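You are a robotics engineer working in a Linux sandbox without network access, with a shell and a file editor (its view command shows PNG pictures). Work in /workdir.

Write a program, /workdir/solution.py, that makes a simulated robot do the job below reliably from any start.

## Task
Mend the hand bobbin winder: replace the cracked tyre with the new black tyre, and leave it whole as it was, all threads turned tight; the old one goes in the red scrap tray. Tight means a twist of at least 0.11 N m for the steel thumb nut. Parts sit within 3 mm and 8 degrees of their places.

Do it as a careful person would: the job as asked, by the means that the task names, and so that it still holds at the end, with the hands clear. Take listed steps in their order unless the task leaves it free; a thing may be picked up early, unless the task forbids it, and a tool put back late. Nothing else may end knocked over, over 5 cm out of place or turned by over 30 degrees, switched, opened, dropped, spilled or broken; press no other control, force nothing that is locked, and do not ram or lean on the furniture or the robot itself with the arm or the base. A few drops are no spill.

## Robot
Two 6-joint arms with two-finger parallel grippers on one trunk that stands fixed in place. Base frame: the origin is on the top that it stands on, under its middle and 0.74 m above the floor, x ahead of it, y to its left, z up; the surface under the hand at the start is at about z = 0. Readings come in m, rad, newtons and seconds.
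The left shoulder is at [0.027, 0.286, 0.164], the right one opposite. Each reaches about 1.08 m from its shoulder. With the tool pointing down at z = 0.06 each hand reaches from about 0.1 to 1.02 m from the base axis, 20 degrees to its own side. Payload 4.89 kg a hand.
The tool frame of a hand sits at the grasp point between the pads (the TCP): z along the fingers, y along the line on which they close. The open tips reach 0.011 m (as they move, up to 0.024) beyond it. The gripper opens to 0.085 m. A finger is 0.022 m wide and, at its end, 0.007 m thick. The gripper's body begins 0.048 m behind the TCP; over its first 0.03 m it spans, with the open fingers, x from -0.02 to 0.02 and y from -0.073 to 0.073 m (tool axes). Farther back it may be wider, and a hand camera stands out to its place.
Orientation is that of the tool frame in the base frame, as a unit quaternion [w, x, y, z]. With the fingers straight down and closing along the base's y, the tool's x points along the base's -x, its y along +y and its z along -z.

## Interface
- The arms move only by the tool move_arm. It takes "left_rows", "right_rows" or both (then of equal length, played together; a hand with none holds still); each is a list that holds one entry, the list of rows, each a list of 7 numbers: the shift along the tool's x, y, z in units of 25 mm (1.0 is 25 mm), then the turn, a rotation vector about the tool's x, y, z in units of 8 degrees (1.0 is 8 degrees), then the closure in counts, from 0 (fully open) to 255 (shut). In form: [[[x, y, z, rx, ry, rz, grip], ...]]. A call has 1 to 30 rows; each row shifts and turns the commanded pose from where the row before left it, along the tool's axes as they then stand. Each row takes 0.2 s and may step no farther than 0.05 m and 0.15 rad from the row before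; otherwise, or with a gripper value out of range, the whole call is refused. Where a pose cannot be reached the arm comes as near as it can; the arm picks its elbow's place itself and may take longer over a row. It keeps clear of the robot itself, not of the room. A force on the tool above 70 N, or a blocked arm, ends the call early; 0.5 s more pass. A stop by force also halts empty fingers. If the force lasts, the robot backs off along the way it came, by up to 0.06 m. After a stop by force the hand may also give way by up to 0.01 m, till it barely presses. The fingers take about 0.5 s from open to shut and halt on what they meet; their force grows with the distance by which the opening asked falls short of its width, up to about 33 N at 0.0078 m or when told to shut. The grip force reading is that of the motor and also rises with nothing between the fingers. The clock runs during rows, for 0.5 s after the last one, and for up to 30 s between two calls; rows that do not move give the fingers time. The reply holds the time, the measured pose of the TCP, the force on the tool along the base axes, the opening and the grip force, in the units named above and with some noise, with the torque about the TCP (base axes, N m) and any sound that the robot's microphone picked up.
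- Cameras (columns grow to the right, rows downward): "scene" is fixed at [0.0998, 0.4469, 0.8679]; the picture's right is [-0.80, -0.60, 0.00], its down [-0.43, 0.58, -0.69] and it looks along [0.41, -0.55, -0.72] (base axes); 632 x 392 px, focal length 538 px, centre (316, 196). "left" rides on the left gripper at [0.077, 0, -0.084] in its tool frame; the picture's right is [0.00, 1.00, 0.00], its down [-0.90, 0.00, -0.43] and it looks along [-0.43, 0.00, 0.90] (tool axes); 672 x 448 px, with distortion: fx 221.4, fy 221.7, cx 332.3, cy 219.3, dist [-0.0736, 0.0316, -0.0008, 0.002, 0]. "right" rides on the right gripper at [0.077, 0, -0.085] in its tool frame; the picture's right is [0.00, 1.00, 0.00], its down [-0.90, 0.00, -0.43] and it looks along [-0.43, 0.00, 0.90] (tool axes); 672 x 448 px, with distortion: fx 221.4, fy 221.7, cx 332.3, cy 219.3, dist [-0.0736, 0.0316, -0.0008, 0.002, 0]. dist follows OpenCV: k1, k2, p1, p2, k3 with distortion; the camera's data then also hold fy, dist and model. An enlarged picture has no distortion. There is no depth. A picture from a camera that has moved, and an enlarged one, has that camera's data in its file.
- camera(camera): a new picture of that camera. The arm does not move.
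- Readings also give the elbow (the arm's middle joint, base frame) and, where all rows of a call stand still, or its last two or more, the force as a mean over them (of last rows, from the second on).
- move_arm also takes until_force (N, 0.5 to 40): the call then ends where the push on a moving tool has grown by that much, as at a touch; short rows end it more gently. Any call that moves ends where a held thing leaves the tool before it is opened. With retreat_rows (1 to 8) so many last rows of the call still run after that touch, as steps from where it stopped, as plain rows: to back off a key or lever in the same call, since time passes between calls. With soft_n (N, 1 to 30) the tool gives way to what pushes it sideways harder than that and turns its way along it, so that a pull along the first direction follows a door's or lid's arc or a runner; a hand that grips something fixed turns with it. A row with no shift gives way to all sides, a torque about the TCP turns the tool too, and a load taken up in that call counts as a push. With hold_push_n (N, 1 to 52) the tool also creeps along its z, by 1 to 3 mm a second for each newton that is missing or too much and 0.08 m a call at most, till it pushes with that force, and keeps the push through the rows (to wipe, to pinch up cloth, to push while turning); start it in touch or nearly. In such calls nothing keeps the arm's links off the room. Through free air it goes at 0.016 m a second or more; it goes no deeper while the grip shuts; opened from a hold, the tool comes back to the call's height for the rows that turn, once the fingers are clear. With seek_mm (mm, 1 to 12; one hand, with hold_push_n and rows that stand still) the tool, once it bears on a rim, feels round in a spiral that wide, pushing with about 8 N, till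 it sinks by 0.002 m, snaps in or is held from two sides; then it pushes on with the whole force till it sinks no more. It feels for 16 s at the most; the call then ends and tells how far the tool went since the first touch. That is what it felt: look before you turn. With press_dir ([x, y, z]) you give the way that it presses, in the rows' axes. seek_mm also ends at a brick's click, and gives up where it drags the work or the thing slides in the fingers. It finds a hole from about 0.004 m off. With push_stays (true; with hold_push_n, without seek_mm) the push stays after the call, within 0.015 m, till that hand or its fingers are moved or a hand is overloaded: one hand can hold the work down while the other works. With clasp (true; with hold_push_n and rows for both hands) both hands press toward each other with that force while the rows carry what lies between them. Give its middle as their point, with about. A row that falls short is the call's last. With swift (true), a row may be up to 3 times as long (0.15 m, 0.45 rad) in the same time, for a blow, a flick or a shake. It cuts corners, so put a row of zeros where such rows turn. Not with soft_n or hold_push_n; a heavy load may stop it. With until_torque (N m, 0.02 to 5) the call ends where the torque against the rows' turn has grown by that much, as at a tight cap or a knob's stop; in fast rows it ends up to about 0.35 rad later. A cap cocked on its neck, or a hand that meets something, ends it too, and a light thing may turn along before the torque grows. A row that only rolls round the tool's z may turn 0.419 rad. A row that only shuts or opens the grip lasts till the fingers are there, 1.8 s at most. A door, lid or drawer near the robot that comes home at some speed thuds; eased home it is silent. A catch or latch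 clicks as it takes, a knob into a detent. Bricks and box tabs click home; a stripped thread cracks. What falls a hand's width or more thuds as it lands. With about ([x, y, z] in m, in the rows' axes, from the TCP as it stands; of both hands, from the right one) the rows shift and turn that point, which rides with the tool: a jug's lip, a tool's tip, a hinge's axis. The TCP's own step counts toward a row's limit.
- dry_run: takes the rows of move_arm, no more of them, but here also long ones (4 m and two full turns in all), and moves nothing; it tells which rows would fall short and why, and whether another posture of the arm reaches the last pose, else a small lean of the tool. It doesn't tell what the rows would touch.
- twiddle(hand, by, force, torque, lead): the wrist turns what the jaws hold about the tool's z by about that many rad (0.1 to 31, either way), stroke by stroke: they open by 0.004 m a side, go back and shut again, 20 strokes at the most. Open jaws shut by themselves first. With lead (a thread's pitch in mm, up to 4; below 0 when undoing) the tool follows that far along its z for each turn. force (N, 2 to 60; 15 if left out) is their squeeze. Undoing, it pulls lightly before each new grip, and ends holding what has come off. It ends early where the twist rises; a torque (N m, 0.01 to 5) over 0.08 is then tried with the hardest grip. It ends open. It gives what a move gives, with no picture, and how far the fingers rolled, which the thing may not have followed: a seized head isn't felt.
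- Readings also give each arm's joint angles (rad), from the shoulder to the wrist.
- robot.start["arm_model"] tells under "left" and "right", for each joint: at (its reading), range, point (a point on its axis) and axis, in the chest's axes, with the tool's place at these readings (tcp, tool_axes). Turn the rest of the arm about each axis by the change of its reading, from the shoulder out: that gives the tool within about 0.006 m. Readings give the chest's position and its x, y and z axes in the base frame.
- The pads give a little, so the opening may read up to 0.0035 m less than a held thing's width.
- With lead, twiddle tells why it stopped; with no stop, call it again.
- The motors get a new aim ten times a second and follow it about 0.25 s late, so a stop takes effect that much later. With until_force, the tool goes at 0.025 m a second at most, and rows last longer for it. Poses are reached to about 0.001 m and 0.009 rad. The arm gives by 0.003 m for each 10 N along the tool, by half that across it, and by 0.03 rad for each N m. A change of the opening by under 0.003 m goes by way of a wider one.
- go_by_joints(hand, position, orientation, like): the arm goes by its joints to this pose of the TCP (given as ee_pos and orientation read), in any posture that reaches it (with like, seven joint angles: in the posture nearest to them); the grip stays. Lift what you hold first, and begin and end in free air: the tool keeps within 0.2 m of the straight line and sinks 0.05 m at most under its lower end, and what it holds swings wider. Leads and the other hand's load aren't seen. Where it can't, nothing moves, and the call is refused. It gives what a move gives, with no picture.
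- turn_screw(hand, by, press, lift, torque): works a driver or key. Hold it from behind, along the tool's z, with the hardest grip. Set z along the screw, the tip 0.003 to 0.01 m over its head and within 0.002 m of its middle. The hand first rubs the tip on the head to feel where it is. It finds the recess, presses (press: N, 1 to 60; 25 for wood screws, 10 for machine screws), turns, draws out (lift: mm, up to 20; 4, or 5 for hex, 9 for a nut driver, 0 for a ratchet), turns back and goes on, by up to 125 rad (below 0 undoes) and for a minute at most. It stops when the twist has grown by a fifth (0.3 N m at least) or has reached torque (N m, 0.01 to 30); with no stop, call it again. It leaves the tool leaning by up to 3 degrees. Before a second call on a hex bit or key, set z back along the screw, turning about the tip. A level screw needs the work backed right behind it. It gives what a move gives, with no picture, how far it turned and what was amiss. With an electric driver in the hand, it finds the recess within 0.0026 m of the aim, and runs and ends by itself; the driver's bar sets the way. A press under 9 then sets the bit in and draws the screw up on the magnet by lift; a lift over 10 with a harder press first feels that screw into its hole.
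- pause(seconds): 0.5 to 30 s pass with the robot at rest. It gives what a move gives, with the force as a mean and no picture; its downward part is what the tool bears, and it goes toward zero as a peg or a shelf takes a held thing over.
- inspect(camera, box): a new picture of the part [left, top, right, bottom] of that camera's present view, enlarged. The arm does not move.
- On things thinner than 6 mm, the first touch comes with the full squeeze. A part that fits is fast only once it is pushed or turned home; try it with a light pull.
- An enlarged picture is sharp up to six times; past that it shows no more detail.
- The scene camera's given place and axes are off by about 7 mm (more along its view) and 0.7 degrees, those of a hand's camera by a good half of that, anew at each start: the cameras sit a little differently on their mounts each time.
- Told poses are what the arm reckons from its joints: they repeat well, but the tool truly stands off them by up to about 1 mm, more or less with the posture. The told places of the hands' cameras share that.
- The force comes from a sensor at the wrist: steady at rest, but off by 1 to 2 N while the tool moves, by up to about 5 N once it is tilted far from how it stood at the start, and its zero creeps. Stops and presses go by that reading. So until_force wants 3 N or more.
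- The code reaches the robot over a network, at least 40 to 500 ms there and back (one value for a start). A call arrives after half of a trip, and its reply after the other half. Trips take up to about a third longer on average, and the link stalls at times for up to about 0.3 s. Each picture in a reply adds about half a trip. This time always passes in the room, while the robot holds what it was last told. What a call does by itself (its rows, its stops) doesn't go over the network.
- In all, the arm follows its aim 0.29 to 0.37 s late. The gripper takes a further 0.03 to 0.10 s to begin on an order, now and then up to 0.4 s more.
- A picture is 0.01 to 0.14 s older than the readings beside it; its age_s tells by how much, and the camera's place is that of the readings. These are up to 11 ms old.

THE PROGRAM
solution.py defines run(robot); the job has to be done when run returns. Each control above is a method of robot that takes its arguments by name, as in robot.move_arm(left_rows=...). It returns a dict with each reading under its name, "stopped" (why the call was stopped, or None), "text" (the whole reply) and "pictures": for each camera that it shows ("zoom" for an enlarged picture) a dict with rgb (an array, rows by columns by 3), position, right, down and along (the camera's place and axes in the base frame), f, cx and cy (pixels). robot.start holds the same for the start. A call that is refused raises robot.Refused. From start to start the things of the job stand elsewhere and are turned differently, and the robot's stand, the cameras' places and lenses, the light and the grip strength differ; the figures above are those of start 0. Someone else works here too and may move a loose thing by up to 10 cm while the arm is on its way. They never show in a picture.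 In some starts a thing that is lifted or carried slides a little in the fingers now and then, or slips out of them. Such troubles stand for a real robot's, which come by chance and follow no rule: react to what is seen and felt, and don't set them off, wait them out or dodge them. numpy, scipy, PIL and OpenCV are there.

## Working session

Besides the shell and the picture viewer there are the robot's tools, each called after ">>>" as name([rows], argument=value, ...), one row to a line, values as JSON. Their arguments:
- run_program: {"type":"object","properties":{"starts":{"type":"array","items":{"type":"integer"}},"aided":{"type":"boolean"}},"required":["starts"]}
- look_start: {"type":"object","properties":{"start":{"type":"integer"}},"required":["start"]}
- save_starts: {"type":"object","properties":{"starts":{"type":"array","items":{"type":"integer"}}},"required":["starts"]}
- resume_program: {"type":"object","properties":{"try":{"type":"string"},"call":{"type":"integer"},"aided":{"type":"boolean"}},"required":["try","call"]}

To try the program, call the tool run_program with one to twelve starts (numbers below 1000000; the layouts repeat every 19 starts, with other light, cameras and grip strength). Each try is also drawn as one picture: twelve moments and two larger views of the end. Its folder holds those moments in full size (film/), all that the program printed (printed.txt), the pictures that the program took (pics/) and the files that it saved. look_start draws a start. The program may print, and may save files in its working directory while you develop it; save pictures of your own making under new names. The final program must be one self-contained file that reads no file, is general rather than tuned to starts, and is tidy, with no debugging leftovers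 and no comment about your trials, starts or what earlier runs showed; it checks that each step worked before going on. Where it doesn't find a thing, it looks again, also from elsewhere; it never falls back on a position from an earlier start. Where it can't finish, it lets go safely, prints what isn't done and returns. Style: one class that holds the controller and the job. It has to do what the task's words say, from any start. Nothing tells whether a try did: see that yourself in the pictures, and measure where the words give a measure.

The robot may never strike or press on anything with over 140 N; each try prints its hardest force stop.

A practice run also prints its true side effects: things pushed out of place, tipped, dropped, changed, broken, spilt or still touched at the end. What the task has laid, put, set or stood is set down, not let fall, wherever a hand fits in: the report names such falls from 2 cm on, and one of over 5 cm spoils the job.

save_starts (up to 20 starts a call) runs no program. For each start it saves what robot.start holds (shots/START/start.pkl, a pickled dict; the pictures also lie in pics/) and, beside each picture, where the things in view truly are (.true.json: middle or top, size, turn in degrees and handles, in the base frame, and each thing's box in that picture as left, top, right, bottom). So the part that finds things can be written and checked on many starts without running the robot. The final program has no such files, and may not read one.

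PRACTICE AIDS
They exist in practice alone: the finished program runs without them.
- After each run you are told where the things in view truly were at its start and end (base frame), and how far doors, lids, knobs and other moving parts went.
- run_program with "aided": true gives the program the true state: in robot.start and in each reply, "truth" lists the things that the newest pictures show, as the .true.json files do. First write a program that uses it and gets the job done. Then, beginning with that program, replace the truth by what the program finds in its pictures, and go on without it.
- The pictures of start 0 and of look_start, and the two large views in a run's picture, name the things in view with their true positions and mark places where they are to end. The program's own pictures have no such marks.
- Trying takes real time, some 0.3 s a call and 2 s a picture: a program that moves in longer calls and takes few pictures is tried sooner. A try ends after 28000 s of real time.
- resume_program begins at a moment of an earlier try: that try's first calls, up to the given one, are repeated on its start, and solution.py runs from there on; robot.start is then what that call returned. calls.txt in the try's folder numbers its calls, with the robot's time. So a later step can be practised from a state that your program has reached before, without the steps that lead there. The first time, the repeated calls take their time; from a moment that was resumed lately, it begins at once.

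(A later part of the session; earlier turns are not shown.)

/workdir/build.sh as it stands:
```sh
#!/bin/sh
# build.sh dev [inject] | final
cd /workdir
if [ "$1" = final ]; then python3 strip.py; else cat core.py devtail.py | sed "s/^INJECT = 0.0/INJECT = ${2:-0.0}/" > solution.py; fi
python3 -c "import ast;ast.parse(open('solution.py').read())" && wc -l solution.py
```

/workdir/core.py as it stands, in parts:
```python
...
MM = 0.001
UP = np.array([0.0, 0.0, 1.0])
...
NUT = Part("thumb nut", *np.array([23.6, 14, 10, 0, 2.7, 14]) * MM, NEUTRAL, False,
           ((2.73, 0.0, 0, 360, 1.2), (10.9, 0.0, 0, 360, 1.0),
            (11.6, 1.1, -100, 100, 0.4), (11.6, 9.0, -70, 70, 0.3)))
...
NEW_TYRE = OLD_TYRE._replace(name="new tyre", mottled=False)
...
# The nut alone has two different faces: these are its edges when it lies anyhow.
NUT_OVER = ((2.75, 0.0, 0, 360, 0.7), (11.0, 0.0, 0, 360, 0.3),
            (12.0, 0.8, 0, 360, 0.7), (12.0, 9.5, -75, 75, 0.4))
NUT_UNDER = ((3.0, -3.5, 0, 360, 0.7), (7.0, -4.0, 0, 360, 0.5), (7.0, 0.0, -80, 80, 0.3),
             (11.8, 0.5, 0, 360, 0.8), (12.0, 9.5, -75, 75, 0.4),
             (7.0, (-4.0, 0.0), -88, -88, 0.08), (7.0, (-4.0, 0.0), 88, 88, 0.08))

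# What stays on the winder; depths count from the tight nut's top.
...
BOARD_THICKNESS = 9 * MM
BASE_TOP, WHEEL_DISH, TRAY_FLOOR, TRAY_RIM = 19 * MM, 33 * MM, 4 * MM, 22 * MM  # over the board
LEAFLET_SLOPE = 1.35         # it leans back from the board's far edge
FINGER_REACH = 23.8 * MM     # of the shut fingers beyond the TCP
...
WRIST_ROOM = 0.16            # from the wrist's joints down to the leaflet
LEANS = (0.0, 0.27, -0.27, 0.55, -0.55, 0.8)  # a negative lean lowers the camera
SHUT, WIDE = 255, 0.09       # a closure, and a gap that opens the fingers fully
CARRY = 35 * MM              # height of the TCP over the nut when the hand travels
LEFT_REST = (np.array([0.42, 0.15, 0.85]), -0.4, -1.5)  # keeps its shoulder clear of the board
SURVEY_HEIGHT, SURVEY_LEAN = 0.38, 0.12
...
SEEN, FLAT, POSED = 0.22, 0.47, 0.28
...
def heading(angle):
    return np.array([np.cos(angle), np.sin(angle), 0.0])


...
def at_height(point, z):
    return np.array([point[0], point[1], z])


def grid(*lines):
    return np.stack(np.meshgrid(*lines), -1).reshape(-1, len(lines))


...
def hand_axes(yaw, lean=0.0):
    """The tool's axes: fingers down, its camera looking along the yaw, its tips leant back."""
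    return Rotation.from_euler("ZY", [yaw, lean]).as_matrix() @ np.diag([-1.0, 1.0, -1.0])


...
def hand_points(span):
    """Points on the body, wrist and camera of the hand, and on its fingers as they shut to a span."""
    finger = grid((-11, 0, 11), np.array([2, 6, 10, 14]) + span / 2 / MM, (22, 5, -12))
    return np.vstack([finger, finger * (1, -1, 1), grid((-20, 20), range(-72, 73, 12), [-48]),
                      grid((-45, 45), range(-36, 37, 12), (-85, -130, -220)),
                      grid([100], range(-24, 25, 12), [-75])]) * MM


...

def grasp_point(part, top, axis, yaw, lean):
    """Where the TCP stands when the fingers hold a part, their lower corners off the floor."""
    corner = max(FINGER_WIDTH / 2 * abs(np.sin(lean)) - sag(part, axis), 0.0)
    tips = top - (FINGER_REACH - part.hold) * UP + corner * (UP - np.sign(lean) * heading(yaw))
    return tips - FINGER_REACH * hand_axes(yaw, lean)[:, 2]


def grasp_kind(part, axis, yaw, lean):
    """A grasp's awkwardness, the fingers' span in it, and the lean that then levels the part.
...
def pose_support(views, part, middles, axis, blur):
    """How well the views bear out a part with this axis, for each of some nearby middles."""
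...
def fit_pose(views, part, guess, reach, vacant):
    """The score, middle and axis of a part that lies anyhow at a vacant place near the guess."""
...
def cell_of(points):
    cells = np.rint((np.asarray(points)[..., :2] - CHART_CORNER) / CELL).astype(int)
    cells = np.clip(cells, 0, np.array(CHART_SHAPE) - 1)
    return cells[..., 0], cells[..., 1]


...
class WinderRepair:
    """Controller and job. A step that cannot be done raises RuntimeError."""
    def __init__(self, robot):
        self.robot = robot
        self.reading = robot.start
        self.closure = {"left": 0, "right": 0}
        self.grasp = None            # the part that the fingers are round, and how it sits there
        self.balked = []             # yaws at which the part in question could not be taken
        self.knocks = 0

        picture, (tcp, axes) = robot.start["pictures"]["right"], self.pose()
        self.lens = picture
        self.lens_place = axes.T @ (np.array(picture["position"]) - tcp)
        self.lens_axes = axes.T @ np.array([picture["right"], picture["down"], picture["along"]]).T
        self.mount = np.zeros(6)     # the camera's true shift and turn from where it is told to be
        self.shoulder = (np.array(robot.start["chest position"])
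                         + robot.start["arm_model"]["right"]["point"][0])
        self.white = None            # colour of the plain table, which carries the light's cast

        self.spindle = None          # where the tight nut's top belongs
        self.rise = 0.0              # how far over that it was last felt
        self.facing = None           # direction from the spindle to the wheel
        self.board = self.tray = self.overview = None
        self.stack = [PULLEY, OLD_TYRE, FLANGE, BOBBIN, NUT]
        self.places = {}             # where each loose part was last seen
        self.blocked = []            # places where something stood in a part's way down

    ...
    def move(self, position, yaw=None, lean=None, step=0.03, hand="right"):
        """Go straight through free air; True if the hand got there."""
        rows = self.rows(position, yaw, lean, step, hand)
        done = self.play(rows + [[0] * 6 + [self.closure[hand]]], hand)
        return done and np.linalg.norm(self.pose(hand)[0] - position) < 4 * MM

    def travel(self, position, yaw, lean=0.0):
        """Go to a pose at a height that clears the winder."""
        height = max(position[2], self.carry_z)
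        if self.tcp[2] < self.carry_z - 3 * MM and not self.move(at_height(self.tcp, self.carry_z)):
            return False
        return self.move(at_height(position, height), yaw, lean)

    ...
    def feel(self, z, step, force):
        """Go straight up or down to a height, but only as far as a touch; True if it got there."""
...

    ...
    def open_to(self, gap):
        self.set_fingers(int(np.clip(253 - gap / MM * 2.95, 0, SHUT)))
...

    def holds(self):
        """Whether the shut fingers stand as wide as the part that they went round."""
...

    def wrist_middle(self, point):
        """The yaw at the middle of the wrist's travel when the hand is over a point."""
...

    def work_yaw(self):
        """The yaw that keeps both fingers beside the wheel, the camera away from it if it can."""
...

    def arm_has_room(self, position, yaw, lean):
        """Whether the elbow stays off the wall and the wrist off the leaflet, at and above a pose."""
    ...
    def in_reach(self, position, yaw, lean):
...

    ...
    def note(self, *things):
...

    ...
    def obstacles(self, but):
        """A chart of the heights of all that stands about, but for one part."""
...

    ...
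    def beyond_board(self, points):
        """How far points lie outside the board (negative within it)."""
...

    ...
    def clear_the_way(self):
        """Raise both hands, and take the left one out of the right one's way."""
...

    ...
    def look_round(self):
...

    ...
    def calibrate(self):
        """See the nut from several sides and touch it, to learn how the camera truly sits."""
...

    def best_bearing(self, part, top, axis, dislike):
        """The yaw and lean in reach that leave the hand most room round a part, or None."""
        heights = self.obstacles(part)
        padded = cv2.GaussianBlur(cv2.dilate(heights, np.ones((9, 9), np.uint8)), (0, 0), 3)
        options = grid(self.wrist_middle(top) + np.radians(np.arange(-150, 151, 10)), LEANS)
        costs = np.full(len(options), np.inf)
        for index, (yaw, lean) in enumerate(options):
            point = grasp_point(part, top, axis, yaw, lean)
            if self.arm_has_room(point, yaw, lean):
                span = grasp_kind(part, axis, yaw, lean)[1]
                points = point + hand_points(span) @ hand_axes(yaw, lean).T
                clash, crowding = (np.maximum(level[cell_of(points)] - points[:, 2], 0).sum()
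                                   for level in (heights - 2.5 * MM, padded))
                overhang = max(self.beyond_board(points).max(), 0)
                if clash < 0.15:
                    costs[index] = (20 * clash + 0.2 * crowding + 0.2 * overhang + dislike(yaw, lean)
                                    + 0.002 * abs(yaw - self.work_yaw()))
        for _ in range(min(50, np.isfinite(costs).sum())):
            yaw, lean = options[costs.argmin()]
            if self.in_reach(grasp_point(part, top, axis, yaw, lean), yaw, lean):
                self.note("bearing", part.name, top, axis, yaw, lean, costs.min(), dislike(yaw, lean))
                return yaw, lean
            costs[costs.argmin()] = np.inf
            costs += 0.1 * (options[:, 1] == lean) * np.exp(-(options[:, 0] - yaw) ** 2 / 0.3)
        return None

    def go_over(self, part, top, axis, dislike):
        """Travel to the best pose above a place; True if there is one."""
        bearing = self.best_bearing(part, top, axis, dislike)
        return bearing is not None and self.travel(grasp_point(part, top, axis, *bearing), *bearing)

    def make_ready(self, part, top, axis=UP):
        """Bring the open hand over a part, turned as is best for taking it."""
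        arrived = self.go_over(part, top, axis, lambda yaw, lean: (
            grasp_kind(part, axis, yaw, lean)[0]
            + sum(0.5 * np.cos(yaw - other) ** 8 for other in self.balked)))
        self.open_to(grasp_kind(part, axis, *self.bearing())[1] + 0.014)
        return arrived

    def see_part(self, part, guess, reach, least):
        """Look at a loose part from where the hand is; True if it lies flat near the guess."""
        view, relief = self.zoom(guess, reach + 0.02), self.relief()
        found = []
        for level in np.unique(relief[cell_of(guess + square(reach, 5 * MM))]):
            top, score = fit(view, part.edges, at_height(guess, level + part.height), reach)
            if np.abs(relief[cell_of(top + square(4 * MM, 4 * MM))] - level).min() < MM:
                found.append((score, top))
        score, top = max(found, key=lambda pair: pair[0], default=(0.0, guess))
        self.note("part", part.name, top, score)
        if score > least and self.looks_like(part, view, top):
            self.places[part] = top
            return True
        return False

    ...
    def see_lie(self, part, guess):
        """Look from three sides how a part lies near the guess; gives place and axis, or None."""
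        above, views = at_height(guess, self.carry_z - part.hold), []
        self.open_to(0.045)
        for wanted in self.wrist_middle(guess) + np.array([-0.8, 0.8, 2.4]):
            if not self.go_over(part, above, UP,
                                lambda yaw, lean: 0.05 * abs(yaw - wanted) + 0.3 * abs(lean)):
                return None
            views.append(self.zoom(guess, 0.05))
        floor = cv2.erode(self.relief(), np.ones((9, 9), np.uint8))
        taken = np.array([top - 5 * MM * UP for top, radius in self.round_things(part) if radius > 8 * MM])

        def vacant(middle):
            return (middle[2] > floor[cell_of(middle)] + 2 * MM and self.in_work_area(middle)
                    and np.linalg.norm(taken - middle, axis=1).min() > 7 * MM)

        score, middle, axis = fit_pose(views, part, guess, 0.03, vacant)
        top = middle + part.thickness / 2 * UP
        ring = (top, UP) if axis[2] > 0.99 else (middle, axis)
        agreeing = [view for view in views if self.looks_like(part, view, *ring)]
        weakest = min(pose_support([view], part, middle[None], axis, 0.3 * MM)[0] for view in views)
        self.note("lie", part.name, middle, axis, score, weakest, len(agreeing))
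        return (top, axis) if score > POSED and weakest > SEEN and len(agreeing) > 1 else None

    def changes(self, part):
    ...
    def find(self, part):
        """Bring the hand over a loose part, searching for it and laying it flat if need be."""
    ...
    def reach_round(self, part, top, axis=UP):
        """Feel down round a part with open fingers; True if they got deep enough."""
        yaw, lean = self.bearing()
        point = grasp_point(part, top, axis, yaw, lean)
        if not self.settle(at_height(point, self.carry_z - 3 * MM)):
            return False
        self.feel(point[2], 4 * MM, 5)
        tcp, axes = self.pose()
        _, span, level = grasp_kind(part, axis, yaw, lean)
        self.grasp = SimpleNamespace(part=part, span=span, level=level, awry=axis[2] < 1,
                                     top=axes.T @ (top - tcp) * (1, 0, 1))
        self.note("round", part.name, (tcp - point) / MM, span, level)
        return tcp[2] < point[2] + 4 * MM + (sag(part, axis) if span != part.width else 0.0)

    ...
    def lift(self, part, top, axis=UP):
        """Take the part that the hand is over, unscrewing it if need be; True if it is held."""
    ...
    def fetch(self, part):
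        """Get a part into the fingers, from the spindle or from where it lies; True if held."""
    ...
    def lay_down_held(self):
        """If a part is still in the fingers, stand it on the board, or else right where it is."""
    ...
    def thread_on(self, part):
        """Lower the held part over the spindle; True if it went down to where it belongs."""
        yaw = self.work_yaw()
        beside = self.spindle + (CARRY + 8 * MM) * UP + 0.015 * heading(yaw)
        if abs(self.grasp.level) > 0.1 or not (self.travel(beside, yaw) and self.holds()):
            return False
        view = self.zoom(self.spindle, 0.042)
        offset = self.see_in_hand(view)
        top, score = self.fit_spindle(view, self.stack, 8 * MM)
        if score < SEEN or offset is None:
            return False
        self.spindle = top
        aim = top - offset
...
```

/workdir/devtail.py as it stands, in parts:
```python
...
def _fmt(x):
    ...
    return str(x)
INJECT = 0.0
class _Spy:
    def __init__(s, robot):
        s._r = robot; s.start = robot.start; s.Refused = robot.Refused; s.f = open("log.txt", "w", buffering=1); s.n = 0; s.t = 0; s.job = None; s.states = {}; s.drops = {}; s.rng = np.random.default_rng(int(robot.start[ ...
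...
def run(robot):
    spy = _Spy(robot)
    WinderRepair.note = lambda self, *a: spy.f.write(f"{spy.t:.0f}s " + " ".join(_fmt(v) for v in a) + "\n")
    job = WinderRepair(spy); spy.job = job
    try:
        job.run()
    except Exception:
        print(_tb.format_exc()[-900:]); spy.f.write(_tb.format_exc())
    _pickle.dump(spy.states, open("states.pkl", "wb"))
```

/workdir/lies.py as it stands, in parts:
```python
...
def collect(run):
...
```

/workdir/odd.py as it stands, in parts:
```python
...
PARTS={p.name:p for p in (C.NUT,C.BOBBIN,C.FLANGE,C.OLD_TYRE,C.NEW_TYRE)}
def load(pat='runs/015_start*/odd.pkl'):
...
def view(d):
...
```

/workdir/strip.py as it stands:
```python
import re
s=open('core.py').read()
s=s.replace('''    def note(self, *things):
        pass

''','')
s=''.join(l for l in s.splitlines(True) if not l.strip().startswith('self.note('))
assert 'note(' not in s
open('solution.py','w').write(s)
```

```bash
cd /workdir && cat > t35.py <<'E'
from lies import *
from odd import view
import sys
from multiprocessing import Pool
cases=pickle.load(open('nutcases.pkl','rb'))
O,U=C.NUT_OVER,C.NUT_UNDER
def go(a):
    c,w,step=a
    F=tuple((12.0,(2.0,8.0),g,g,w) for g in range(-56,57,step)) if w else ()
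    C.NUT_OVER,C.NUT_UNDER=O+F,U+F
    vs=[view(d) for d in c['views']]
    vac=lambda m: m[2]>0.011
    s,m,ax=C.fit_pose(vs,C.NUT,c['guess']+np.array([0.004,-0.003,0.002]),0.012,vac)
    weak=min(C.pose_support([v],C.NUT,m[None],ax,0.3*C.MM)[0] for v in vs)
    t=np.degrees(np.arccos(ax[2]))
    return f"{s:.2f}/{weak:.2f} t{t:3.0f}"+(f" d{np.linalg.norm(m-2*C.MM*ax-c['true'][0])*1000:3.0f}" if c['true'] else '     ')
if __name__=='__main__':
    opts=[(0,16),(0.06,16),(0.12,16)]
    with Pool(2) as P:
        for c in cases:
            if c['true'] and c['true'][1]==0 and '#2' in c['name']: continue
            print(f"{c['name']:18s}{str(c['true'] and c['true'][1]):5s}",' | '.join(P.map(go,[(c,*o) for o in opts])),flush=True)
E
OMP_NUM_THREADS=1 timeout 570 python3 t35.py
```

```text
016_start9@2523   None  0.21/0.04 t 65      | 0.16/0.07 t121      | 0.14/0.06 t121     
016_start9@2558   None  0.16/0.07 t110      | 0.12/0.05 t110      | 0.12/0.04 t 66     
016_start9@2590   None  0.25/0.02 t103      | 0.16/-0.00 t102      | 0.15/-0.02 t103     
016_start9@2664   None  0.21/0.17 t 82      | 0.17/0.04 t 70      | 0.14/0.07 t102     
016_start9@2749   None  0.22/0.06 t 96      | 0.18/0.05 t 96      | 0.16/0.03 t 96     
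016_start9@2781   None  0.19/0.13 t 82      | 0.13/0.01 t 66      | 0.11/0.03 t 66     
016_start9@2813   None  0.25/0.21 t105      | 0.17/0.07 t104      | 0.16/0.05 t110     
016_start9@2882   0     0.44/0.45 t  1 d  2 | 0.43/0.42 t  2 d  1 | 0.40/0.39 t  2 d  1
018_start43@660   180   0.34/0.33 t176 d  1 | 0.31/0.30 t175 d  1 | 0.30/0.29 t176 d  1
018_start43@699   180   0.35/0.30 t179 d  1 | 0.33/0.28 t179 d  1 | 0.31/0.27 t179 d  1
018_start43@768   90    0.25/0.23 t 92 d  2 | 0.29/0.25 t 90 d  2 | 0.32/0.27 t 90 d  2
018_start43@812   90    0.24/0.14 t 84 d  2 | 0.26/0.23 t 90 d  2 | 0.28/0.21 t 86 d  2
018_start43@842   None  0.22/0.15 t 93      | 0.16/0.08 t 96      | 0.14/0.09 t 93     
018_start43@886   90    0.26/0.21 t 89 d  2 | 0.30/0.24 t 90 d  2 | 0.32/0.26 t 89 d  2
018_start43@917   None  0.23/0.11 t 70      | 0.17/0.15 t 94      | 0.14/0.10 t 95     
018_start43@948   None  0.23/0.15 t 65      | 0.16/0.09 t 65      | 0.15/0.14 t167     
018_start43@988   None  0.23/0.09 t 90      | 0.16/0.09 t 90      | 0.13/0.11 t 74     
018_start43@1016  90    0.25/0.18 t 87 d  2 | 0.27/0.23 t 87 d  2 | 0.29/0.26 t 88 d  2
015_start0#0      0     0.51/0.50 t  4 d  1 | 0.47/0.46 t  2 d  1 | 0.44/0.42 t  2 d  1
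015_start0#1      180   0.29/0.29 t 16 d  3 | 0.32/0.28 t178 d  1 | 0.31/0.28 t178 d  1
015_start1#6      42    0.45/0.43 t 40 d  1 | 0.42/0.39 t 40 d  0 | 0.40/0.37 t 40 d  0
015_start11#17    90    0.33/0.30 t 89 d  2 | 0.33/0.31 t 89 d  2 | 0.33/0.27 t 90 d  2
015_start12#25    41    0.50/0.49 t 42 d  1 | 0.46/0.44 t 42 d  1 | 0.44/0.44 t 41 d  1
015_start2#32     39    0.43/0.39 t 38 d  1 | 0.40/0.36 t 38 d  1 | 0.37/0.35 t 39 d  1
015_start3#43     0     0.49/0.48 t  1 d  0 | 0.45/0.42 t  4 d  1 | 0.43/0.39 t  4 d  1
015_start3#44     180   0.32/0.27 t179 d  2 | 0.31/0.26 t179 d  2 | 0.30/0.25 t179 d  2
015_start4#53     0     0.51/0.47 t  1 d  1 | 0.48/0.47 t  1 d  1 | 0.44/0.43 t  1 d  1
015_start4#54     90    0.34/0.30 t 90 d  2 | 0.35/0.33 t 90 d  1 | 0.36/0.31 t 90 d  1
015_start5#60     0     0.50/0.49 t  2 d  1 | 0.47/0.47 t  2 d  1 | 0.43/0.43 t  2 d  1
015_start5#61     180   0.43/0.39 t178 d  1 | 0.40/0.37 t178 d  1 | 0.38/0.35 t178 d  1
015_start6#67     0     0.48/0.48 t  3 d  1 | 0.46/0.46 t  2 d  1 | 0.43/0.43 t  2 d  1
015_start6#68     180   0.46/0.42 t178 d  1 | 0.43/0.40 t178 d  1 | 0.40/0.38 t178 d  1
015_start8#75     90    0.42/0.31 t 88 d  2 | 0.43/0.34 t 87 d  2 | 0.43/0.37 t 87 d  2
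```

```bash
cd /workdir && python3 - <<'E'
s=open('core.py').read()
def rep(a,b,n=1):
    global s
    assert s.count(a)==n,(a,s.count(a))
    s=s.replace(a,b)
rep('''NUT_OVER = ((2.75, 0.0, 0, 360, 0.7), (11.0, 0.0, 0, 360, 0.3),
            (12.0, 0.8, 0, 360, 0.7), (12.0, 9.5, -75, 75, 0.4))
NUT_UNDER = ((3.0, -3.5, 0, 360, 0.7), (7.0, -4.0, 0, 360, 0.5), (7.0, 0.0, -80, 80, 0.3),
             (11.8, 0.5, 0, 360, 0.8), (12.0, 9.5, -75, 75, 0.4),
             (7.0, (-4.0, 0.0), -88, -88, 0.08), (7.0, (-4.0, 0.0), 88, 88, 0.08))
''','''FLUTES = tuple((12.0, (2.0, 8.0), angle, angle, 0.1) for angle in range(-56, 57, 16))
NUT_OVER = ((2.75, 0.0, 0, 360, 0.7), (11.0, 0.0, 0, 360, 0.3),
            (12.0, 0.8, 0, 360, 0.7), (12.0, 9.5, -75, 75, 0.4), *FLUTES)
NUT_UNDER = ((3.0, -3.5, 0, 360, 0.7), (7.0, -4.0, 0, 360, 0.5), (7.0, 0.0, -80, 80, 0.3),
             (11.8, 0.5, 0, 360, 0.8), (12.0, 9.5, -75, 75, 0.4), *FLUTES,
             (7.0, (-4.0, 0.0), -88, -88, 0.08), (7.0, (-4.0, 0.0), 88, 88, 0.08))
''')
rep('''        return (top, axis) if score > POSED and weakest > SEEN and len(agreeing) > 1 else None
''','''        least = 0.8 * POSED if part == NUT else POSED  # a fluted rim draws weaker edges
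        return (top, axis) if min(score, weakest / 0.8) > least and len(agreeing) > 1 else None
''')
rep('''    finger = grid((-11, 0, 11), np.array([2, 6, 10, 14]) + span / 2 / MM, (22, 5, -12))
    return np.vstack([finger, finger * (1, -1, 1),''','''    finger = np.vstack([grid(np.linspace(-11, 11, 4), np.arange(2, back, 5) + span / 2 / MM, [z])
                        for back, z in ((13, 22), (23, 5), (28, -12))])
    return np.vstack([finger, finger * (1, -1, 1),''')
rep('''    return np.vstack([finger, finger * (1, -1, 1), grid((-20, 20), range(-72, 73, 12), [-48]),''','''    return np.vstack([finger, finger * (1, -1, 1), grid((-20, 20), range(-72, 73, 12), [-48]),''')
rep('''def grasp_point(part, top, axis, yaw, lean):''','''def grasp_point(part, top, axis, yaw, lean, slide=0.0):''')
rep('''    return tips - FINGER_REACH * hand_axes(yaw, lean)[:, 2]''','''    return tips - FINGER_REACH * hand_axes(yaw, lean)[:, 2] + slide * heading(yaw)''')
rep('''LEANS = (0.0, 0.27, -0.27, 0.55, -0.55, 0.8)  # a negative lean lowers the camera
''','''LEANS = (0.0, 0.27, -0.27, 0.55, -0.55, 0.8)  # a negative lean lowers the camera
SLIDES = (0.0, -6 * MM, 6 * MM)  # of the pads' middle from a part's, to get at one in a corner
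PLAY = 10 * MM               # how much wider than a part the fingers open to go round it
''')
old=s[s.index("    def best_bearing("):s.index("    def see_part(")]
new='''    def best_bearing(self, part, top, axis, dislike):
        """The yaw, lean and slide in reach that leave the hand most room round a part, or None."""
        heights = self.obstacles(part)
        padded = cv2.GaussianBlur(cv2.dilate(heights, np.ones((9, 9), np.uint8)), (0, 0), 3)
        yaws = self.wrist_middle(top) + np.radians(np.arange(-150, 151, 10))
        options, work = grid(yaws, LEANS, SLIDES), self.work_yaw()
        costs = np.full(len(options), np.inf)
        for index, (yaw, lean, slide) in enumerate(options):
            point = grasp_point(part, top, axis, yaw, lean, slide)
            if self.arm_has_room(point, yaw, lean):
                span = grasp_kind(part, axis, yaw, lean)[1]
                points = point + hand_points(span) @ hand_axes(yaw, lean).T
                clash, crowding = (np.maximum(level[cell_of(points)] - points[:, 2], 0).sum()
                                   for level in (heights - 2.5 * MM, padded))
                overhang = max(self.beyond_board(points).max(), 0)
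                if clash < 0.2:
                    costs[index] = (20 * clash + 0.2 * crowding + 0.2 * overhang + 20 * abs(slide)
                                    + 0.002 * abs(yaw - work) + dislike(yaw, lean))
        for _ in range(50):
            if np.isinf(costs.min()):
                break
            yaw, lean, slide = options[costs.argmin()]
            if self.in_reach(grasp_point(part, top, axis, yaw, lean, slide), yaw, lean):
                self.note("bearing", part.name, top, axis, yaw, lean, slide, costs.min(), dislike(yaw, lean))
                return yaw, lean, slide
            alike = (options[:, 1] == lean) * np.exp(-(options[:, 0] - yaw) ** 2 / 0.3)
            costs += np.where(alike == 1, np.inf, 0.1 * alike)
        return None

    def go_over(self, part, top, axis, dislike):
        """Travel to the best pose above a place; True if there is one."""
        bearing = self.best_bearing(part, top, axis, dislike)
        if bearing is None:
            return False
        yaw, lean, self.slide = bearing
        return self.travel(grasp_point(part, top, axis, *bearing), yaw, lean)

    def make_ready(self, part, top, axis=UP):
        """Bring the open hand over a part, turned as is best for taking it."""
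        arrived = self.go_over(part, top, axis, lambda yaw, lean: (
            grasp_kind(part, axis, yaw, lean)[0]
            + sum(0.5 * np.cos(yaw - other) ** 8 for other in self.balked)))
        self.open_to(grasp_kind(part, axis, *self.bearing())[1] + PLAY)
        return arrived

'''
s=s.replace(old,new)
rep('''        self.knocks = 0

''','''        self.slide = 0.0             # chosen for the place that the hand last went over
        self.knocks = 0

''')
rep('''        yaw, lean = self.bearing()
        point = grasp_point(part, top, axis, yaw, lean)
        if not self.settle''','''        (yaw, lean), slide = self.bearing(), 0.0 if part in self.stack else self.slide
        point = grasp_point(part, top, axis, yaw, lean, slide)
        if not self.settle''')
rep('''level=level, awry=axis[2] < 1,
                                     top=axes.T @ (top - tcp) * (1, 0, 1))''','''level=level, awry=axis[2] < 1,
                                     square=abs(level) < 0.1 and not slide,
                                     top=axes.T @ (top - tcp) * (1, 0, 1))''')
rep('''        if abs(self.grasp.level) > 0.1 or not (self.travel(beside, yaw) and self.holds()):''','''        if not (self.grasp.square and self.travel(beside, yaw) and self.holds()):''')
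rep('''        self.open_to(grasp_kind(part, axis, *self.bearing())[1] + 0.014)
        return False''','''        self.open_to(grasp_kind(part, axis, *self.bearing())[1] + PLAY)
        return False''')
open('core.py','w').write(s)
E
cat > t36.py <<'E'
from lies import *
from odd import PARTS
import time
def job(run,n):
    S=pickle.load(open(run+'/states.pkl','rb'))[n]
    J=C.WinderRepair.__new__(C.WinderRepair); J.__dict__.update(S)
    P=dict(PARTS,pulley=C.PULLEY)
    J.places={P[k]:v for k,v in S['places'].items()}; J.stack=[P[k] for k in S['stack']]; J.grasp=None
    J.in_reach=lambda *a:True; J.note=lambda *a:print(*[np.round(x,3) if not isinstance(x,str) else x for x in a])
    return J
if __name__=='__main__':
    J=job('runs/018_start10',217)
    for top in ([0.3064,-0.0287,0.0389],[0.309,-0.0258,0.0389],[0.3,-0.05,0.0389],[0.36,-0.04,0.0199],[0.348,-0.04,0.0199],[0.272,-0.068,0.0389]):
        t=time.time(); J.best_bearing(C.NEW_TYRE,np.array(top),C.UP,lambda y,l:C.grasp_kind(C.NEW_TYRE,C.UP,y,l)[0]); print(round(time.time()-t,2))
E
python3 t36.py
```

```text
bearing new tyre [ 0.306 -0.029  0.039] [0. 0. 1.] 2.46 0.0 0.0 0.06 0.0
0.23
bearing new tyre [ 0.309 -0.026  0.039] [0. 0. 1.] 2.462 0.0 0.0 0.056 0.0
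0.22
bearing new tyre [ 0.3   -0.05   0.039] [0. 0. 1.] 2.432 0.0 0.0 0.003 0.0
0.23
bearing new tyre [ 0.36 -0.04  0.02] [0. 0. 1.] 0.099 0.0 0.0 0.003 0.0
0.21
bearing new tyre [ 0.348 -0.04   0.02 ] [0. 0. 1.] 0.114 0.0 0.0 0.015 0.0
0.19
bearing new tyre [ 0.272 -0.068  0.039] [0. 0. 1.] 1.57 0.0 0.0 0.0 0.0
0.2
```

```bash
cd /workdir && python3 - <<'E'
s=open('core.py').read()
def rep(a,b,n=1):
    global s
    assert s.count(a)==n,(a,s.count(a))
    s=s.replace(a,b)
rep('''                clash, crowding = (np.maximum(level[cell_of(points)] - points[:, 2], 0).sum()
                                   for level in (heights - 2.5 * MM, padded))
''','''                depths = heights[cell_of(points)] - points[:, 2]
                clash = (depths[depths > MM] + 3 * MM).sum()
                crowding = np.maximum(padded[cell_of(points)] - points[:, 2], 0).sum()
''')
rep("if clash < 0.2:","if clash < 0.25:")
rep("= 19 * MM, 33 * MM,","= 18 * MM, 33 * MM,")
open('core.py','w').write(s)
E
cat >> t36.py <<'E'
    print('tilted cases')
    L=[]
    for run in sorted(glob.glob('runs/01[678]_start*')):
        try: ls=collect(run)
        except Exception as e: continue
        for l in ls:
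            if l['true'] and abs(l['axis'][2])<0.97:
                S=l['state']; J=C.WinderRepair.__new__(C.WinderRepair); J.__dict__.update(S); P=dict(PARTS,pulley=C.PULLEY)
                J.places={P[k]:v for k,v in S['places'].items()}; J.stack=[P[k] for k in S['stack']]; J.in_reach=lambda *a:True
                J.note=lambda *a:print(run[5:],*[np.round(x,2) if not isinstance(x,str) else x for x in a[1:]])
                p=P[l['part']]; top=l['middle']+p.thickness/2*C.UP
                if J.best_bearing(p,top,l['axis'],lambda y,le:C.grasp_kind(p,l['axis'],y,le)[0]) is None: print(run,l['part'],top,'NONE')
E
sed -i 's/0.0389/0.0379/g' t36.py; python3 t36.py
```

```text
bearing new tyre [ 0.306 -0.029  0.038] [0. 0. 1.] 2.46 0.27 0.0 0.122 0.081
0.24
bearing new tyre [ 0.309 -0.026  0.038] [0. 0. 1.] 2.636 0.27 0.0 0.102 0.081
0.19
bearing new tyre [ 0.3   -0.05   0.038] [0. 0. 1.] 2.432 0.0 0.0 0.003 0.0
0.2
bearing new tyre [ 0.36 -0.04  0.02] [0. 0. 1.] 0.099 0.0 0.0 0.003 0.0
0.19
bearing new tyre [ 0.348 -0.04   0.02 ] [0. 0. 1.] 0.114 0.0 0.0 0.014 0.0
0.19
bearing new tyre [ 0.272 -0.068  0.038] [0. 0. 1.] 1.57 0.0 0.0 0.0 0.0
0.2
tilted cases
016_start0 cracked tyre [0.45 0.23 0.03] [ 1.   -0.03  0.04] -0.02 0.55 0.0 0.31 0.29
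016_start1 cracked tyre [0.35 0.12 0.06] [-0.31 -0.14  0.94] 0.51 -0.27 0.0 0.03 0.02
016_start2 new tyre [0.31 0.05 0.05] [-0.41 -0.43  0.8 ] 0.83 -0.55 0.0 0.03 0.03
016_start2 new tyre [0.3  0.02 0.04] [ 0.13 -0.24  0.96] 2.02 -0.27 0.0 0.0 0.0
016_start9 new tyre [ 0.28 -0.13  0.03] [0.14 0.54 0.83] 1.25 0.55 0.0 0.02 0.02
017_start0 cracked tyre [ 0.37 -0.04  0.05] [-0.25 -0.05  0.97] 0.44 -0.27 0.0 0.02 0.01
017_start1 bobbin [ 0.33 -0.06  0.03] [ 0.34 -0.94  0.02] -1.28 0.8 0.0 0.24 0.23
017_start10 cracked tyre [0.35 0.24 0.03] [ 0.69 -0.02  0.73] -0.08 0.55 0.0 0.09 0.06
017_start10 cracked tyre [0.35 0.24 0.03] [0.65 0.01 0.76] -0.08 0.55 0.0 0.07 0.05
017_start10 cracked tyre [0.35 0.24 0.03] [ 0.68 -0.01  0.73] -0.08 0.55 0.0 0.08 0.06
017_start10 cracked tyre [0.35 0.24 0.03] [-0.37 -0.93  0.04] 1.15 -0.55 0.0 0.3 0.3
017_start10 cracked tyre [0.35 0.24 0.03] [-0.42 -0.91  0.02] 1.15 -0.55 0.0 0.3 0.3
017_start10 cracked tyre [0.35 0.24 0.03] [-0.41 -0.91  0.03] 1.15 -0.55 0.0 0.3 0.3
017_start10 new tyre [ 0.34 -0.04  0.03] [ 0.7  -0.02  0.71] -0.04 0.55 0.0 0.09 0.07
017_start17 flange [ 0.36 -0.21  0.03] [-0.12 -0.77  0.63] -1.67 0.8 0.0 0.04 0.03
017_start2 cracked tyre [0.35 0.17 0.06] [-0.33 -0.08  0.94] 0.21 -0.27 0.0 0.03 0.02
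017_start3 new tyre [ 0.3  -0.11  0.03] [-1.    0.01  0.03] 3.18 0.8 0.0 0.26 0.23
017_start7 bobbin [ 0.3  -0.29  0.02] [ 0.99 -0.17  0.01] -0.19 0.8 0.0 0.23 0.23
017_start9 new tyre [ 0.25 -0.16  0.03] [-0.44 -0.24  0.86] 0.51 -0.55 0.0 0.01 0.01
018_start0 cracked tyre [0.44 0.23 0.03] [ 1.   -0.03  0.04] 0.16 0.55 0.0 0.39 0.37
018_start0 bobbin [ 0.3  -0.14  0.02] [-0.99  0.13  0.  ] 2.94 0.8 0.0 0.27 0.24
018_start17 new tyre [ 0.33 -0.21  0.03] [ 0.01 -1.    0.04] -1.49 0.8 0.0 0.23 0.23
018_start43 cracked tyre [0.24 0.02 0.06] [ 0.62 -0.16  0.77] 2.82 -0.55 0.0 0.05 0.05
018_start43 thumb nut [ 0.22 -0.15  0.03] [-1.    0.06  0.01] 3.06 0.8 0.0 0.24 0.23
018_start43 thumb nut [ 0.22 -0.15  0.03] [-0.99  0.07  0.08] 3.06 0.8 0.0 0.22 0.21
018_start43 thumb nut [ 0.22 -0.15  0.03] [-1.    0.09  0.04] 3.06 0.8 0.0 0.23 0.22
```

```bash
cd /workdir && cat mkres.py; grep -n "inspect" runs/018_start10/calls.txt | sed -n 48,62p; head -5 runs/018_start10/calls.txt
```

```text
"""usage: mkres.py run_dir call exp.py  -> solution.py that restores the job's state as of the last picture before that call"""
import sys,pickle,base64
run,call,exp=sys.argv[1],int(sys.argv[2]),sys.argv[3]
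S=pickle.load(open(f'runs/{run}/states.pkl','rb')); k=max(n for n in S if n<=call); st=S[k]
start=pickle.load(open('shots/0/start.pkl','rb'))
lens=dict(start['pictures']['right']); lens['rgb']=None
blob=base64.b64encode(pickle.dumps(dict(state=st,lens=lens,arm_model=start['arm_model']))).decode()
src=open('core.py').read()+open('devtail.py').read()+f'''
import base64 as _b64
_BLOB=_pickle.loads(_b64.b64decode("{blob}"))
PARTS={{p.name:p for p in (NUT,BOBBIN,FLANGE,OLD_TYRE,NEW_TYRE)}}
def restore(robot):
    spy=_Spy(robot); spy.start=dict(robot.start); spy.start['arm_model']=_BLOB['arm_model']
    lens=dict(_BLOB['lens']); lens['rgb']=np.zeros((448,672,3),np.uint8); spy.start['pictures']=dict(right=lens)
    st=dict(_BLOB['state'])
    if 'right_ee_pos' not in spy.start: spy.start.update(st['reading'])
    WinderRepair.note = lambda self, *a: spy.f.write(f"{{spy.t:.0f}}s " + " ".join(_fmt(v) for v in a) + "\\n")
    job=WinderRepair(spy); spy.job=job
    st['stack']=[PARTS[n] for n in st['stack']]; st['places']={{PARTS[n]:t for n,t in st['places'].items()}}; st['held']=PARTS.get(st['held']); st.pop('reading')
    vars(job).update(st)
    return job,spy
def run(robot):
    job,spy=restore(robot)
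    try: experiment(job,spy)
    except Exception: print(_tb.format_exc()[-900:])
    _pickle.dump(spy.states, open("states.pkl", "wb"))
'''+open(exp).read()
open('solution.py','w').write(src); print('state from call',k,st['stack'],st['places'])
233:233 600.5 s inspect
240:240 611.8 s inspect
247:247 623.9 s inspect
254:254 634.6 s inspect
1 2.0 s move_arm
2 3.3 s move_arm
3 7.8 s move_arm
4 9.0 s move_arm
5 12.1 s move_arm
```

```bash
cd /workdir && cat > exp13.py <<'E'

def run(robot):
    spy = _Spy(robot)
    WinderRepair.note = lambda self, *a: spy.f.write(f"{spy.t:.0f}s " + " ".join(_fmt(v) for v in a) + "\n")
    J = WinderRepair(spy); spy.job = J
    try:
        J.clear_the_way(); J.look_round(); J.calibrate(); J.find(NEW_TYRE)
        f, s = heading(J.facing), heading(J.facing - np.pi / 2)
        rng = spy.rng
        for side in (1, -1, 1, -1):
            for _ in range(5):
                if J.fetch(NEW_TYRE): break
            if not J.grasp.square:
                J.lay_down_held(); J.fetch(NEW_TYRE)
            spot = J.spindle + side * s * rng.uniform(0.036, 0.042) + f * rng.uniform(0.004, 0.012)
            yaw = J.facing + side * 0.75
            J.travel(at_height(spot, J.carry_z), yaw)
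            J.feel(J.board_z + 0.062, 4 * MM, 5); J.open_to(0.04); J.move(at_height(J.tcp, J.carry_z))
            J.places.pop(NEW_TYRE, None); t0 = spy.t
            spy.f.write("INJECT crook\n")
            J.stack = [p for p in J.stack if p != NUT] + [NUT._replace(name="nut2")]
            for n in range(6):
                J.find(NEW_TYRE); T = [t for t in spy.truth if "black" in t["name"]][0]
                ok = J.lift(NEW_TYRE, J.places[NEW_TYRE])
                if ok: break
            print("rel", np.round((np.array(T["centre"]) - J.spindle) / MM), T["tilt"], "tries", n + 1, ok, f"{spy.t - t0:.0f}s")
            J.lay_down_held()
    except Exception:
        print(_tb.format_exc()[-400:]); spy.f.write(_tb.format_exc())
    _pickle.dump(spy.states, open("states.pkl", "wb"))
E
cat core.py devtail.py exp13.py > solution.py
```

```text
(no output)
```

>>> run_program(starts=[10,2,17], aided=true)

```text
start 10: the program ran to its end; ended at 340 s after 175 calls; force stops 0; side effects: none; picture: runs/020_start10/film.png
truly, at the start (base frame, m): drive wheel middle [0.273, 0.03, 0.054], turned -90.0 degrees; black tyre middle [0.362, -0.041, 0.014], turned 101.0 degrees; brass flange middle [0.273, -0.036, 0.05], turned -90.0 degrees; teal bobbin middle [0.273, -0.036, 0.059], turned -90.0 degrees; axle cap middle [0.273, 0.03, 0.058], turned -90.0 degrees; steel thumb nut middle [0.273, -0.036, 0.073], turned -90.0 degrees; cracked tyre middle [0.273, -0.037, 0.04], turned -90.0 degrees; scrap top [0.293, 0.24, 0.013], turned -90.0 degrees; hand winder leaflet middle [0.541, 0.0, 0.133], turned -90.0 degrees; red scrap tray middle [0.293, 0.24, 0.02], turned -90.0 degrees; yellow baby t-shirt middle [0.326, 0.504, 0.032], its own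 corners (two of the hem, then the upper outer ends) [[0.379, 0.538, 0.002], [0.343, 0.513, 0.002], [0.251, 0.553, 0.006], [0.372, 0.414, 0.001]], the middle of its top edge [0.25, 0.456, 0.008], 24% lying open; hand winder base middle [0.273, 0.0, 0.043], turned -90.0 degrees; cream project board middle [0.273, 0.0, 0.005], turned -90.0 degrees
truly, at the end (base frame, m): drive wheel middle [0.273, 0.03, 0.054], turned -90.0 degrees; black tyre middle [0.273, -0.145, 0.014], turned 161.0 degrees; brass flange middle [0.273, -0.036, 0.05], turned -77.0 degrees; teal bobbin middle [0.273, -0.037, 0.059], turned -78.0 degrees; axle cap middle [0.273, 0.03, 0.058], turned -90.0 degrees; steel thumb nut middle [0.273, -0.037, 0.073], turned -90.0 degrees; cracked tyre middle [0.273, -0.037, 0.04], turned -90.0 degrees; scrap top [0.293, 0.24, 0.013], turned -90.0 degrees; hand winder base middle [0.273, 0.0, 0.043], turned -90.0 degrees; cream project board middle [0.273, 0.0, 0.005], turned -90.0 degrees; hand winder leaflet middle [0.541, 0.0, 0.133], turned -90.0 degrees; pink baby t-shirt middle [0.327, -0.497, 0.033], its own corners (two of the hem, then the upper outer ends) [[0.361, -0.473, 0.007], [0.377, -0.539, 0.002], [0.363, -0.559, 0.001], [0.259, -0.442, 0.001]], the middle of its top edge [0.347, -0.535, 0.041], 21% lying open; red scrap tray middle [0.293, 0.24, 0.02], turned -90.0 degrees
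rel [ 42.   5. -49.] 0 tries 1 True 30s
rel [-38.   6. -49.] 0 tries 1 True 27s
rel [ 40.   6. -49.] 0 tries 1 True 30s
rel [-40.   8. -49.] 0 tries 1 True 27s

start 2: the program ran to its end; ended at 352 s after 182 calls; force stops 0; side effects: none; picture: runs/020_start2/film.png
truly, at the start (base frame, m): drive wheel middle [0.323, 0.13, 0.054], turned -90.0 degrees; black tyre middle [0.277, -0.038, 0.014], turned -34.0 degrees; brass flange middle [0.323, 0.064, 0.05], turned -90.0 degrees; teal bobbin middle [0.323, 0.064, 0.059], turned -90.0 degrees; axle cap middle [0.323, 0.13, 0.058], turned -90.0 degrees; steel thumb nut middle [0.323, 0.064, 0.073], turned -90.0 degrees; cracked tyre middle [0.323, 0.063, 0.04], turned -90.0 degrees; scrap top [0.343, 0.34, 0.013], turned -90.0 degrees; hand winder leaflet middle [0.591, 0.1, 0.133], turned -90.0 degrees; hand winder base middle [0.323, 0.1, 0.043], turned -90.0 degrees; cream project board middle [0.323, 0.1, 0.005], turned -90.0 degrees; yellow baby t-shirt middle [0.376, 0.604, 0.032], its own corners (two of the hem, then the upper outer ends) [[0.429, 0.638, 0.002], [0.393, 0.613, 0.002], [0.301, 0.653, 0.006], [0.422, 0.514, 0.001]], the middle of its top edge [0.3, 0.556, 0.008], 24% lying open; red scrap tray middle [0.343, 0.34, 0.02], turned -90.0 degrees
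truly, at the end (base frame, m): drive wheel middle [0.322, 0.129, 0.054], turned -90.0 degrees; black tyre middle [0.322, -0.045, 0.014], turned -15.0 degrees; brass flange middle [0.322, 0.063, 0.05], turned -90.0 degrees; teal bobbin middle [0.321, 0.063, 0.059], turned -91.0 degrees; axle cap middle [0.322, 0.129, 0.058], turned -91.0 degrees; steel thumb nut middle [0.321, 0.063, 0.073], turned -91.0 degrees; cracked tyre middle [0.321, 0.063, 0.04], turned -93.0 degrees; scrap top [0.343, 0.34, 0.013], turned -90.0 degrees; hand winder base middle [0.322, 0.099, 0.043], turned -91.0 degrees; cream project board middle [0.323, 0.1, 0.005], turned -90.0 degrees; hand winder leaflet middle [0.591, 0.1, 0.133], turned -90.0 degrees; pink baby t-shirt middle [0.377, -0.397, 0.033], its own corners (two of the hem, then the upper outer ends) [[0.411, -0.373, 0.007], [0.427, -0.439, 0.002], [0.413, -0.459, 0.001], [0.309, -0.342, 0.001]], the middle of its top edge [0.397, -0.435, 0.041], 21% lying open; red scrap tray middle [0.343, 0.34, 0.02], turned -90.0 degrees
rel [ 36.   9. -48.] 0 tries 2 True 41s
rel [-41.   9. -48.] 0 tries 1 True 27s
rel [ 42.  10. -48.] 0 tries 1 True 30s
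rel [-40.   4. -48.] 0 tries 1 True 26s

start 17: the program ran to its end; ended at 368 s after 209 calls; force stops 0; side effects: none; picture: runs/020_start17/film.png
truly, at the start (base frame, m): drive wheel middle [0.323, -0.07, 0.054], turned -90.0 degrees; winder pulley middle [0.323, -0.136, 0.038], turned -90.0 degrees; black tyre middle [0.283, -0.371, 0.014], turned -40.0 degrees; brass flange middle [0.323, -0.136, 0.05], turned -90.0 degrees; teal bobbin middle [0.323, -0.136, 0.059], turned -90.0 degrees; axle cap middle [0.323, -0.07, 0.058], turned -90.0 degrees; steel thumb nut middle [0.323, -0.136, 0.073], turned -90.0 degrees; cracked tyre middle [0.323, -0.136, 0.04], turned -90.0 degrees; scrap top [0.343, 0.14, 0.013], turned -90.0 degrees; hand winder leaflet middle [0.591, -0.1, 0.133], turned -90.0 degrees; pink baby t-shirt middle [0.377, -0.596, 0.033], its own corners (two of the hem, then the upper outer ends) [[0.412, -0.573, 0.007], [0.428, -0.638, 0.002], [0.413, -0.659, 0.001], [0.309, -0.542, 0.001]], the middle of its top edge [0.397, -0.634, 0.041], 21% lying open; red scrap tray middle [0.343, 0.14, 0.02], turned -90.0 degrees; hand winder base middle [0.323, -0.1, 0.043], turned -90.0 degrees; cream project board middle [0.323, -0.1, 0.005], turned -90.0 degrees
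truly, at the end (base frame, m): drive wheel middle [0.322, -0.071, 0.054], turned -91.0 degrees; black tyre middle [0.323, -0.239, 0.014], turned -43.0 degrees; brass flange middle [0.321, -0.137, 0.05], turned -91.0 degrees; teal bobbin middle [0.321, -0.137, 0.059], turned -91.0 degrees; axle cap middle [0.322, -0.071, 0.058], turned -91.0 degrees; steel thumb nut middle [0.321, -0.137, 0.073], turned -91.0 degrees; cracked tyre middle [0.321, -0.137, 0.04], turned -91.0 degrees; scrap top [0.343, 0.14, 0.013], turned -90.0 degrees; hand winder base middle [0.322, -0.101, 0.043], turned -91.0 degrees; cream project board middle [0.323, -0.1, 0.005], turned -90.0 degrees; hand winder leaflet middle [0.591, -0.1, 0.133], turned -90.0 degrees; pink baby t-shirt middle [0.377, -0.596, 0.033], its own corners (two of the hem, then the upper outer ends) [[0.412, -0.573, 0.007], [0.428, -0.638, 0.002], [0.413, -0.659, 0.001], [0.309, -0.542, 0.001]], the middle of its top edge [0.397, -0.634, 0.041], 21% lying open; red scrap tray middle [0.343, 0.14, 0.02], turned -90.0 degrees
rel [ 40.   4. -48.] 0 tries 1 True 30s
rel [-36.  11. -48.] 0 tries 1 True 26s
rel [ 38.  11. -48.] 0 tries 1 True 29s
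rel [-37.  11. -48.] 0 tries 1 True 26s
```

```bash
cd /workdir && python3 - <<'E'
s=open('devtail.py').read()
s=s.replace("INJECT = 0.0\n","INJECT = 0.0\nDISTURB = 0.0\n")
s=s.replace('''    job = WinderRepair(spy); spy.job = job
''','''    job = WinderRepair(spy); spy.job = job
    left = {"winder": 2, "tray": 1, "part": 2}
    def shift(size=(0.02, 0.1)):
        return spy.rng.uniform(*size) * heading(spy.rng.uniform(0, 7)) * (0.6, 1, 1)
    def hook(name, what, chance):
        plain = getattr(job, name)
        def call(*a):
            kind = what(*a)
            if kind and left[kind] and spy.rng.random() < DISTURB * chance:
                left[kind] -= 1; d = shift(); a = list(a)
                spy.f.write(f"INJECT moved {kind} before {name} {_fmt(d)}\\n")
                if kind == "winder": job.spindle = job.spindle + d; job.facing += spy.rng.uniform(-0.3, 0.3)
                if kind == "tray": job.tray.middle = job.tray.middle + d
                if kind == "part": job.places[a[0]] = job.places[a[0]] + d
                if name == "reach_round": a[1] = a[1] + d
            return plain(*a)
        setattr(job, name, call)
    if DISTURB:
        hook("calibrate", lambda: "winder", 0.3)
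        hook("check_spindle", lambda p: "winder", 0.08)
        hook("thread_on", lambda p: "winder", 0.15)
        hook("find_tray", lambda: "tray", 0.8)
        hook("find", lambda p: "part" if p in job.places else None, 0.3)
        hook("reach_round", lambda p, *a: "winder" if p in job.stack else "part" if p in job.places else None, 0.15)
''')
open('devtail.py','w').write(s)
s=open('build.sh').read()
s=s.replace('''sed "s/^INJECT = 0.0/INJECT = ${2:-0.0}/"''','''sed "s/^INJECT = 0.0/INJECT = ${2:-0.0}/; s/^DISTURB = 0.0/DISTURB = ${3:-0.0}/"''')
open('build.sh','w').write(s)
E
./build.sh dev 0.0 1.0
```

```text
1279 solution.py
```

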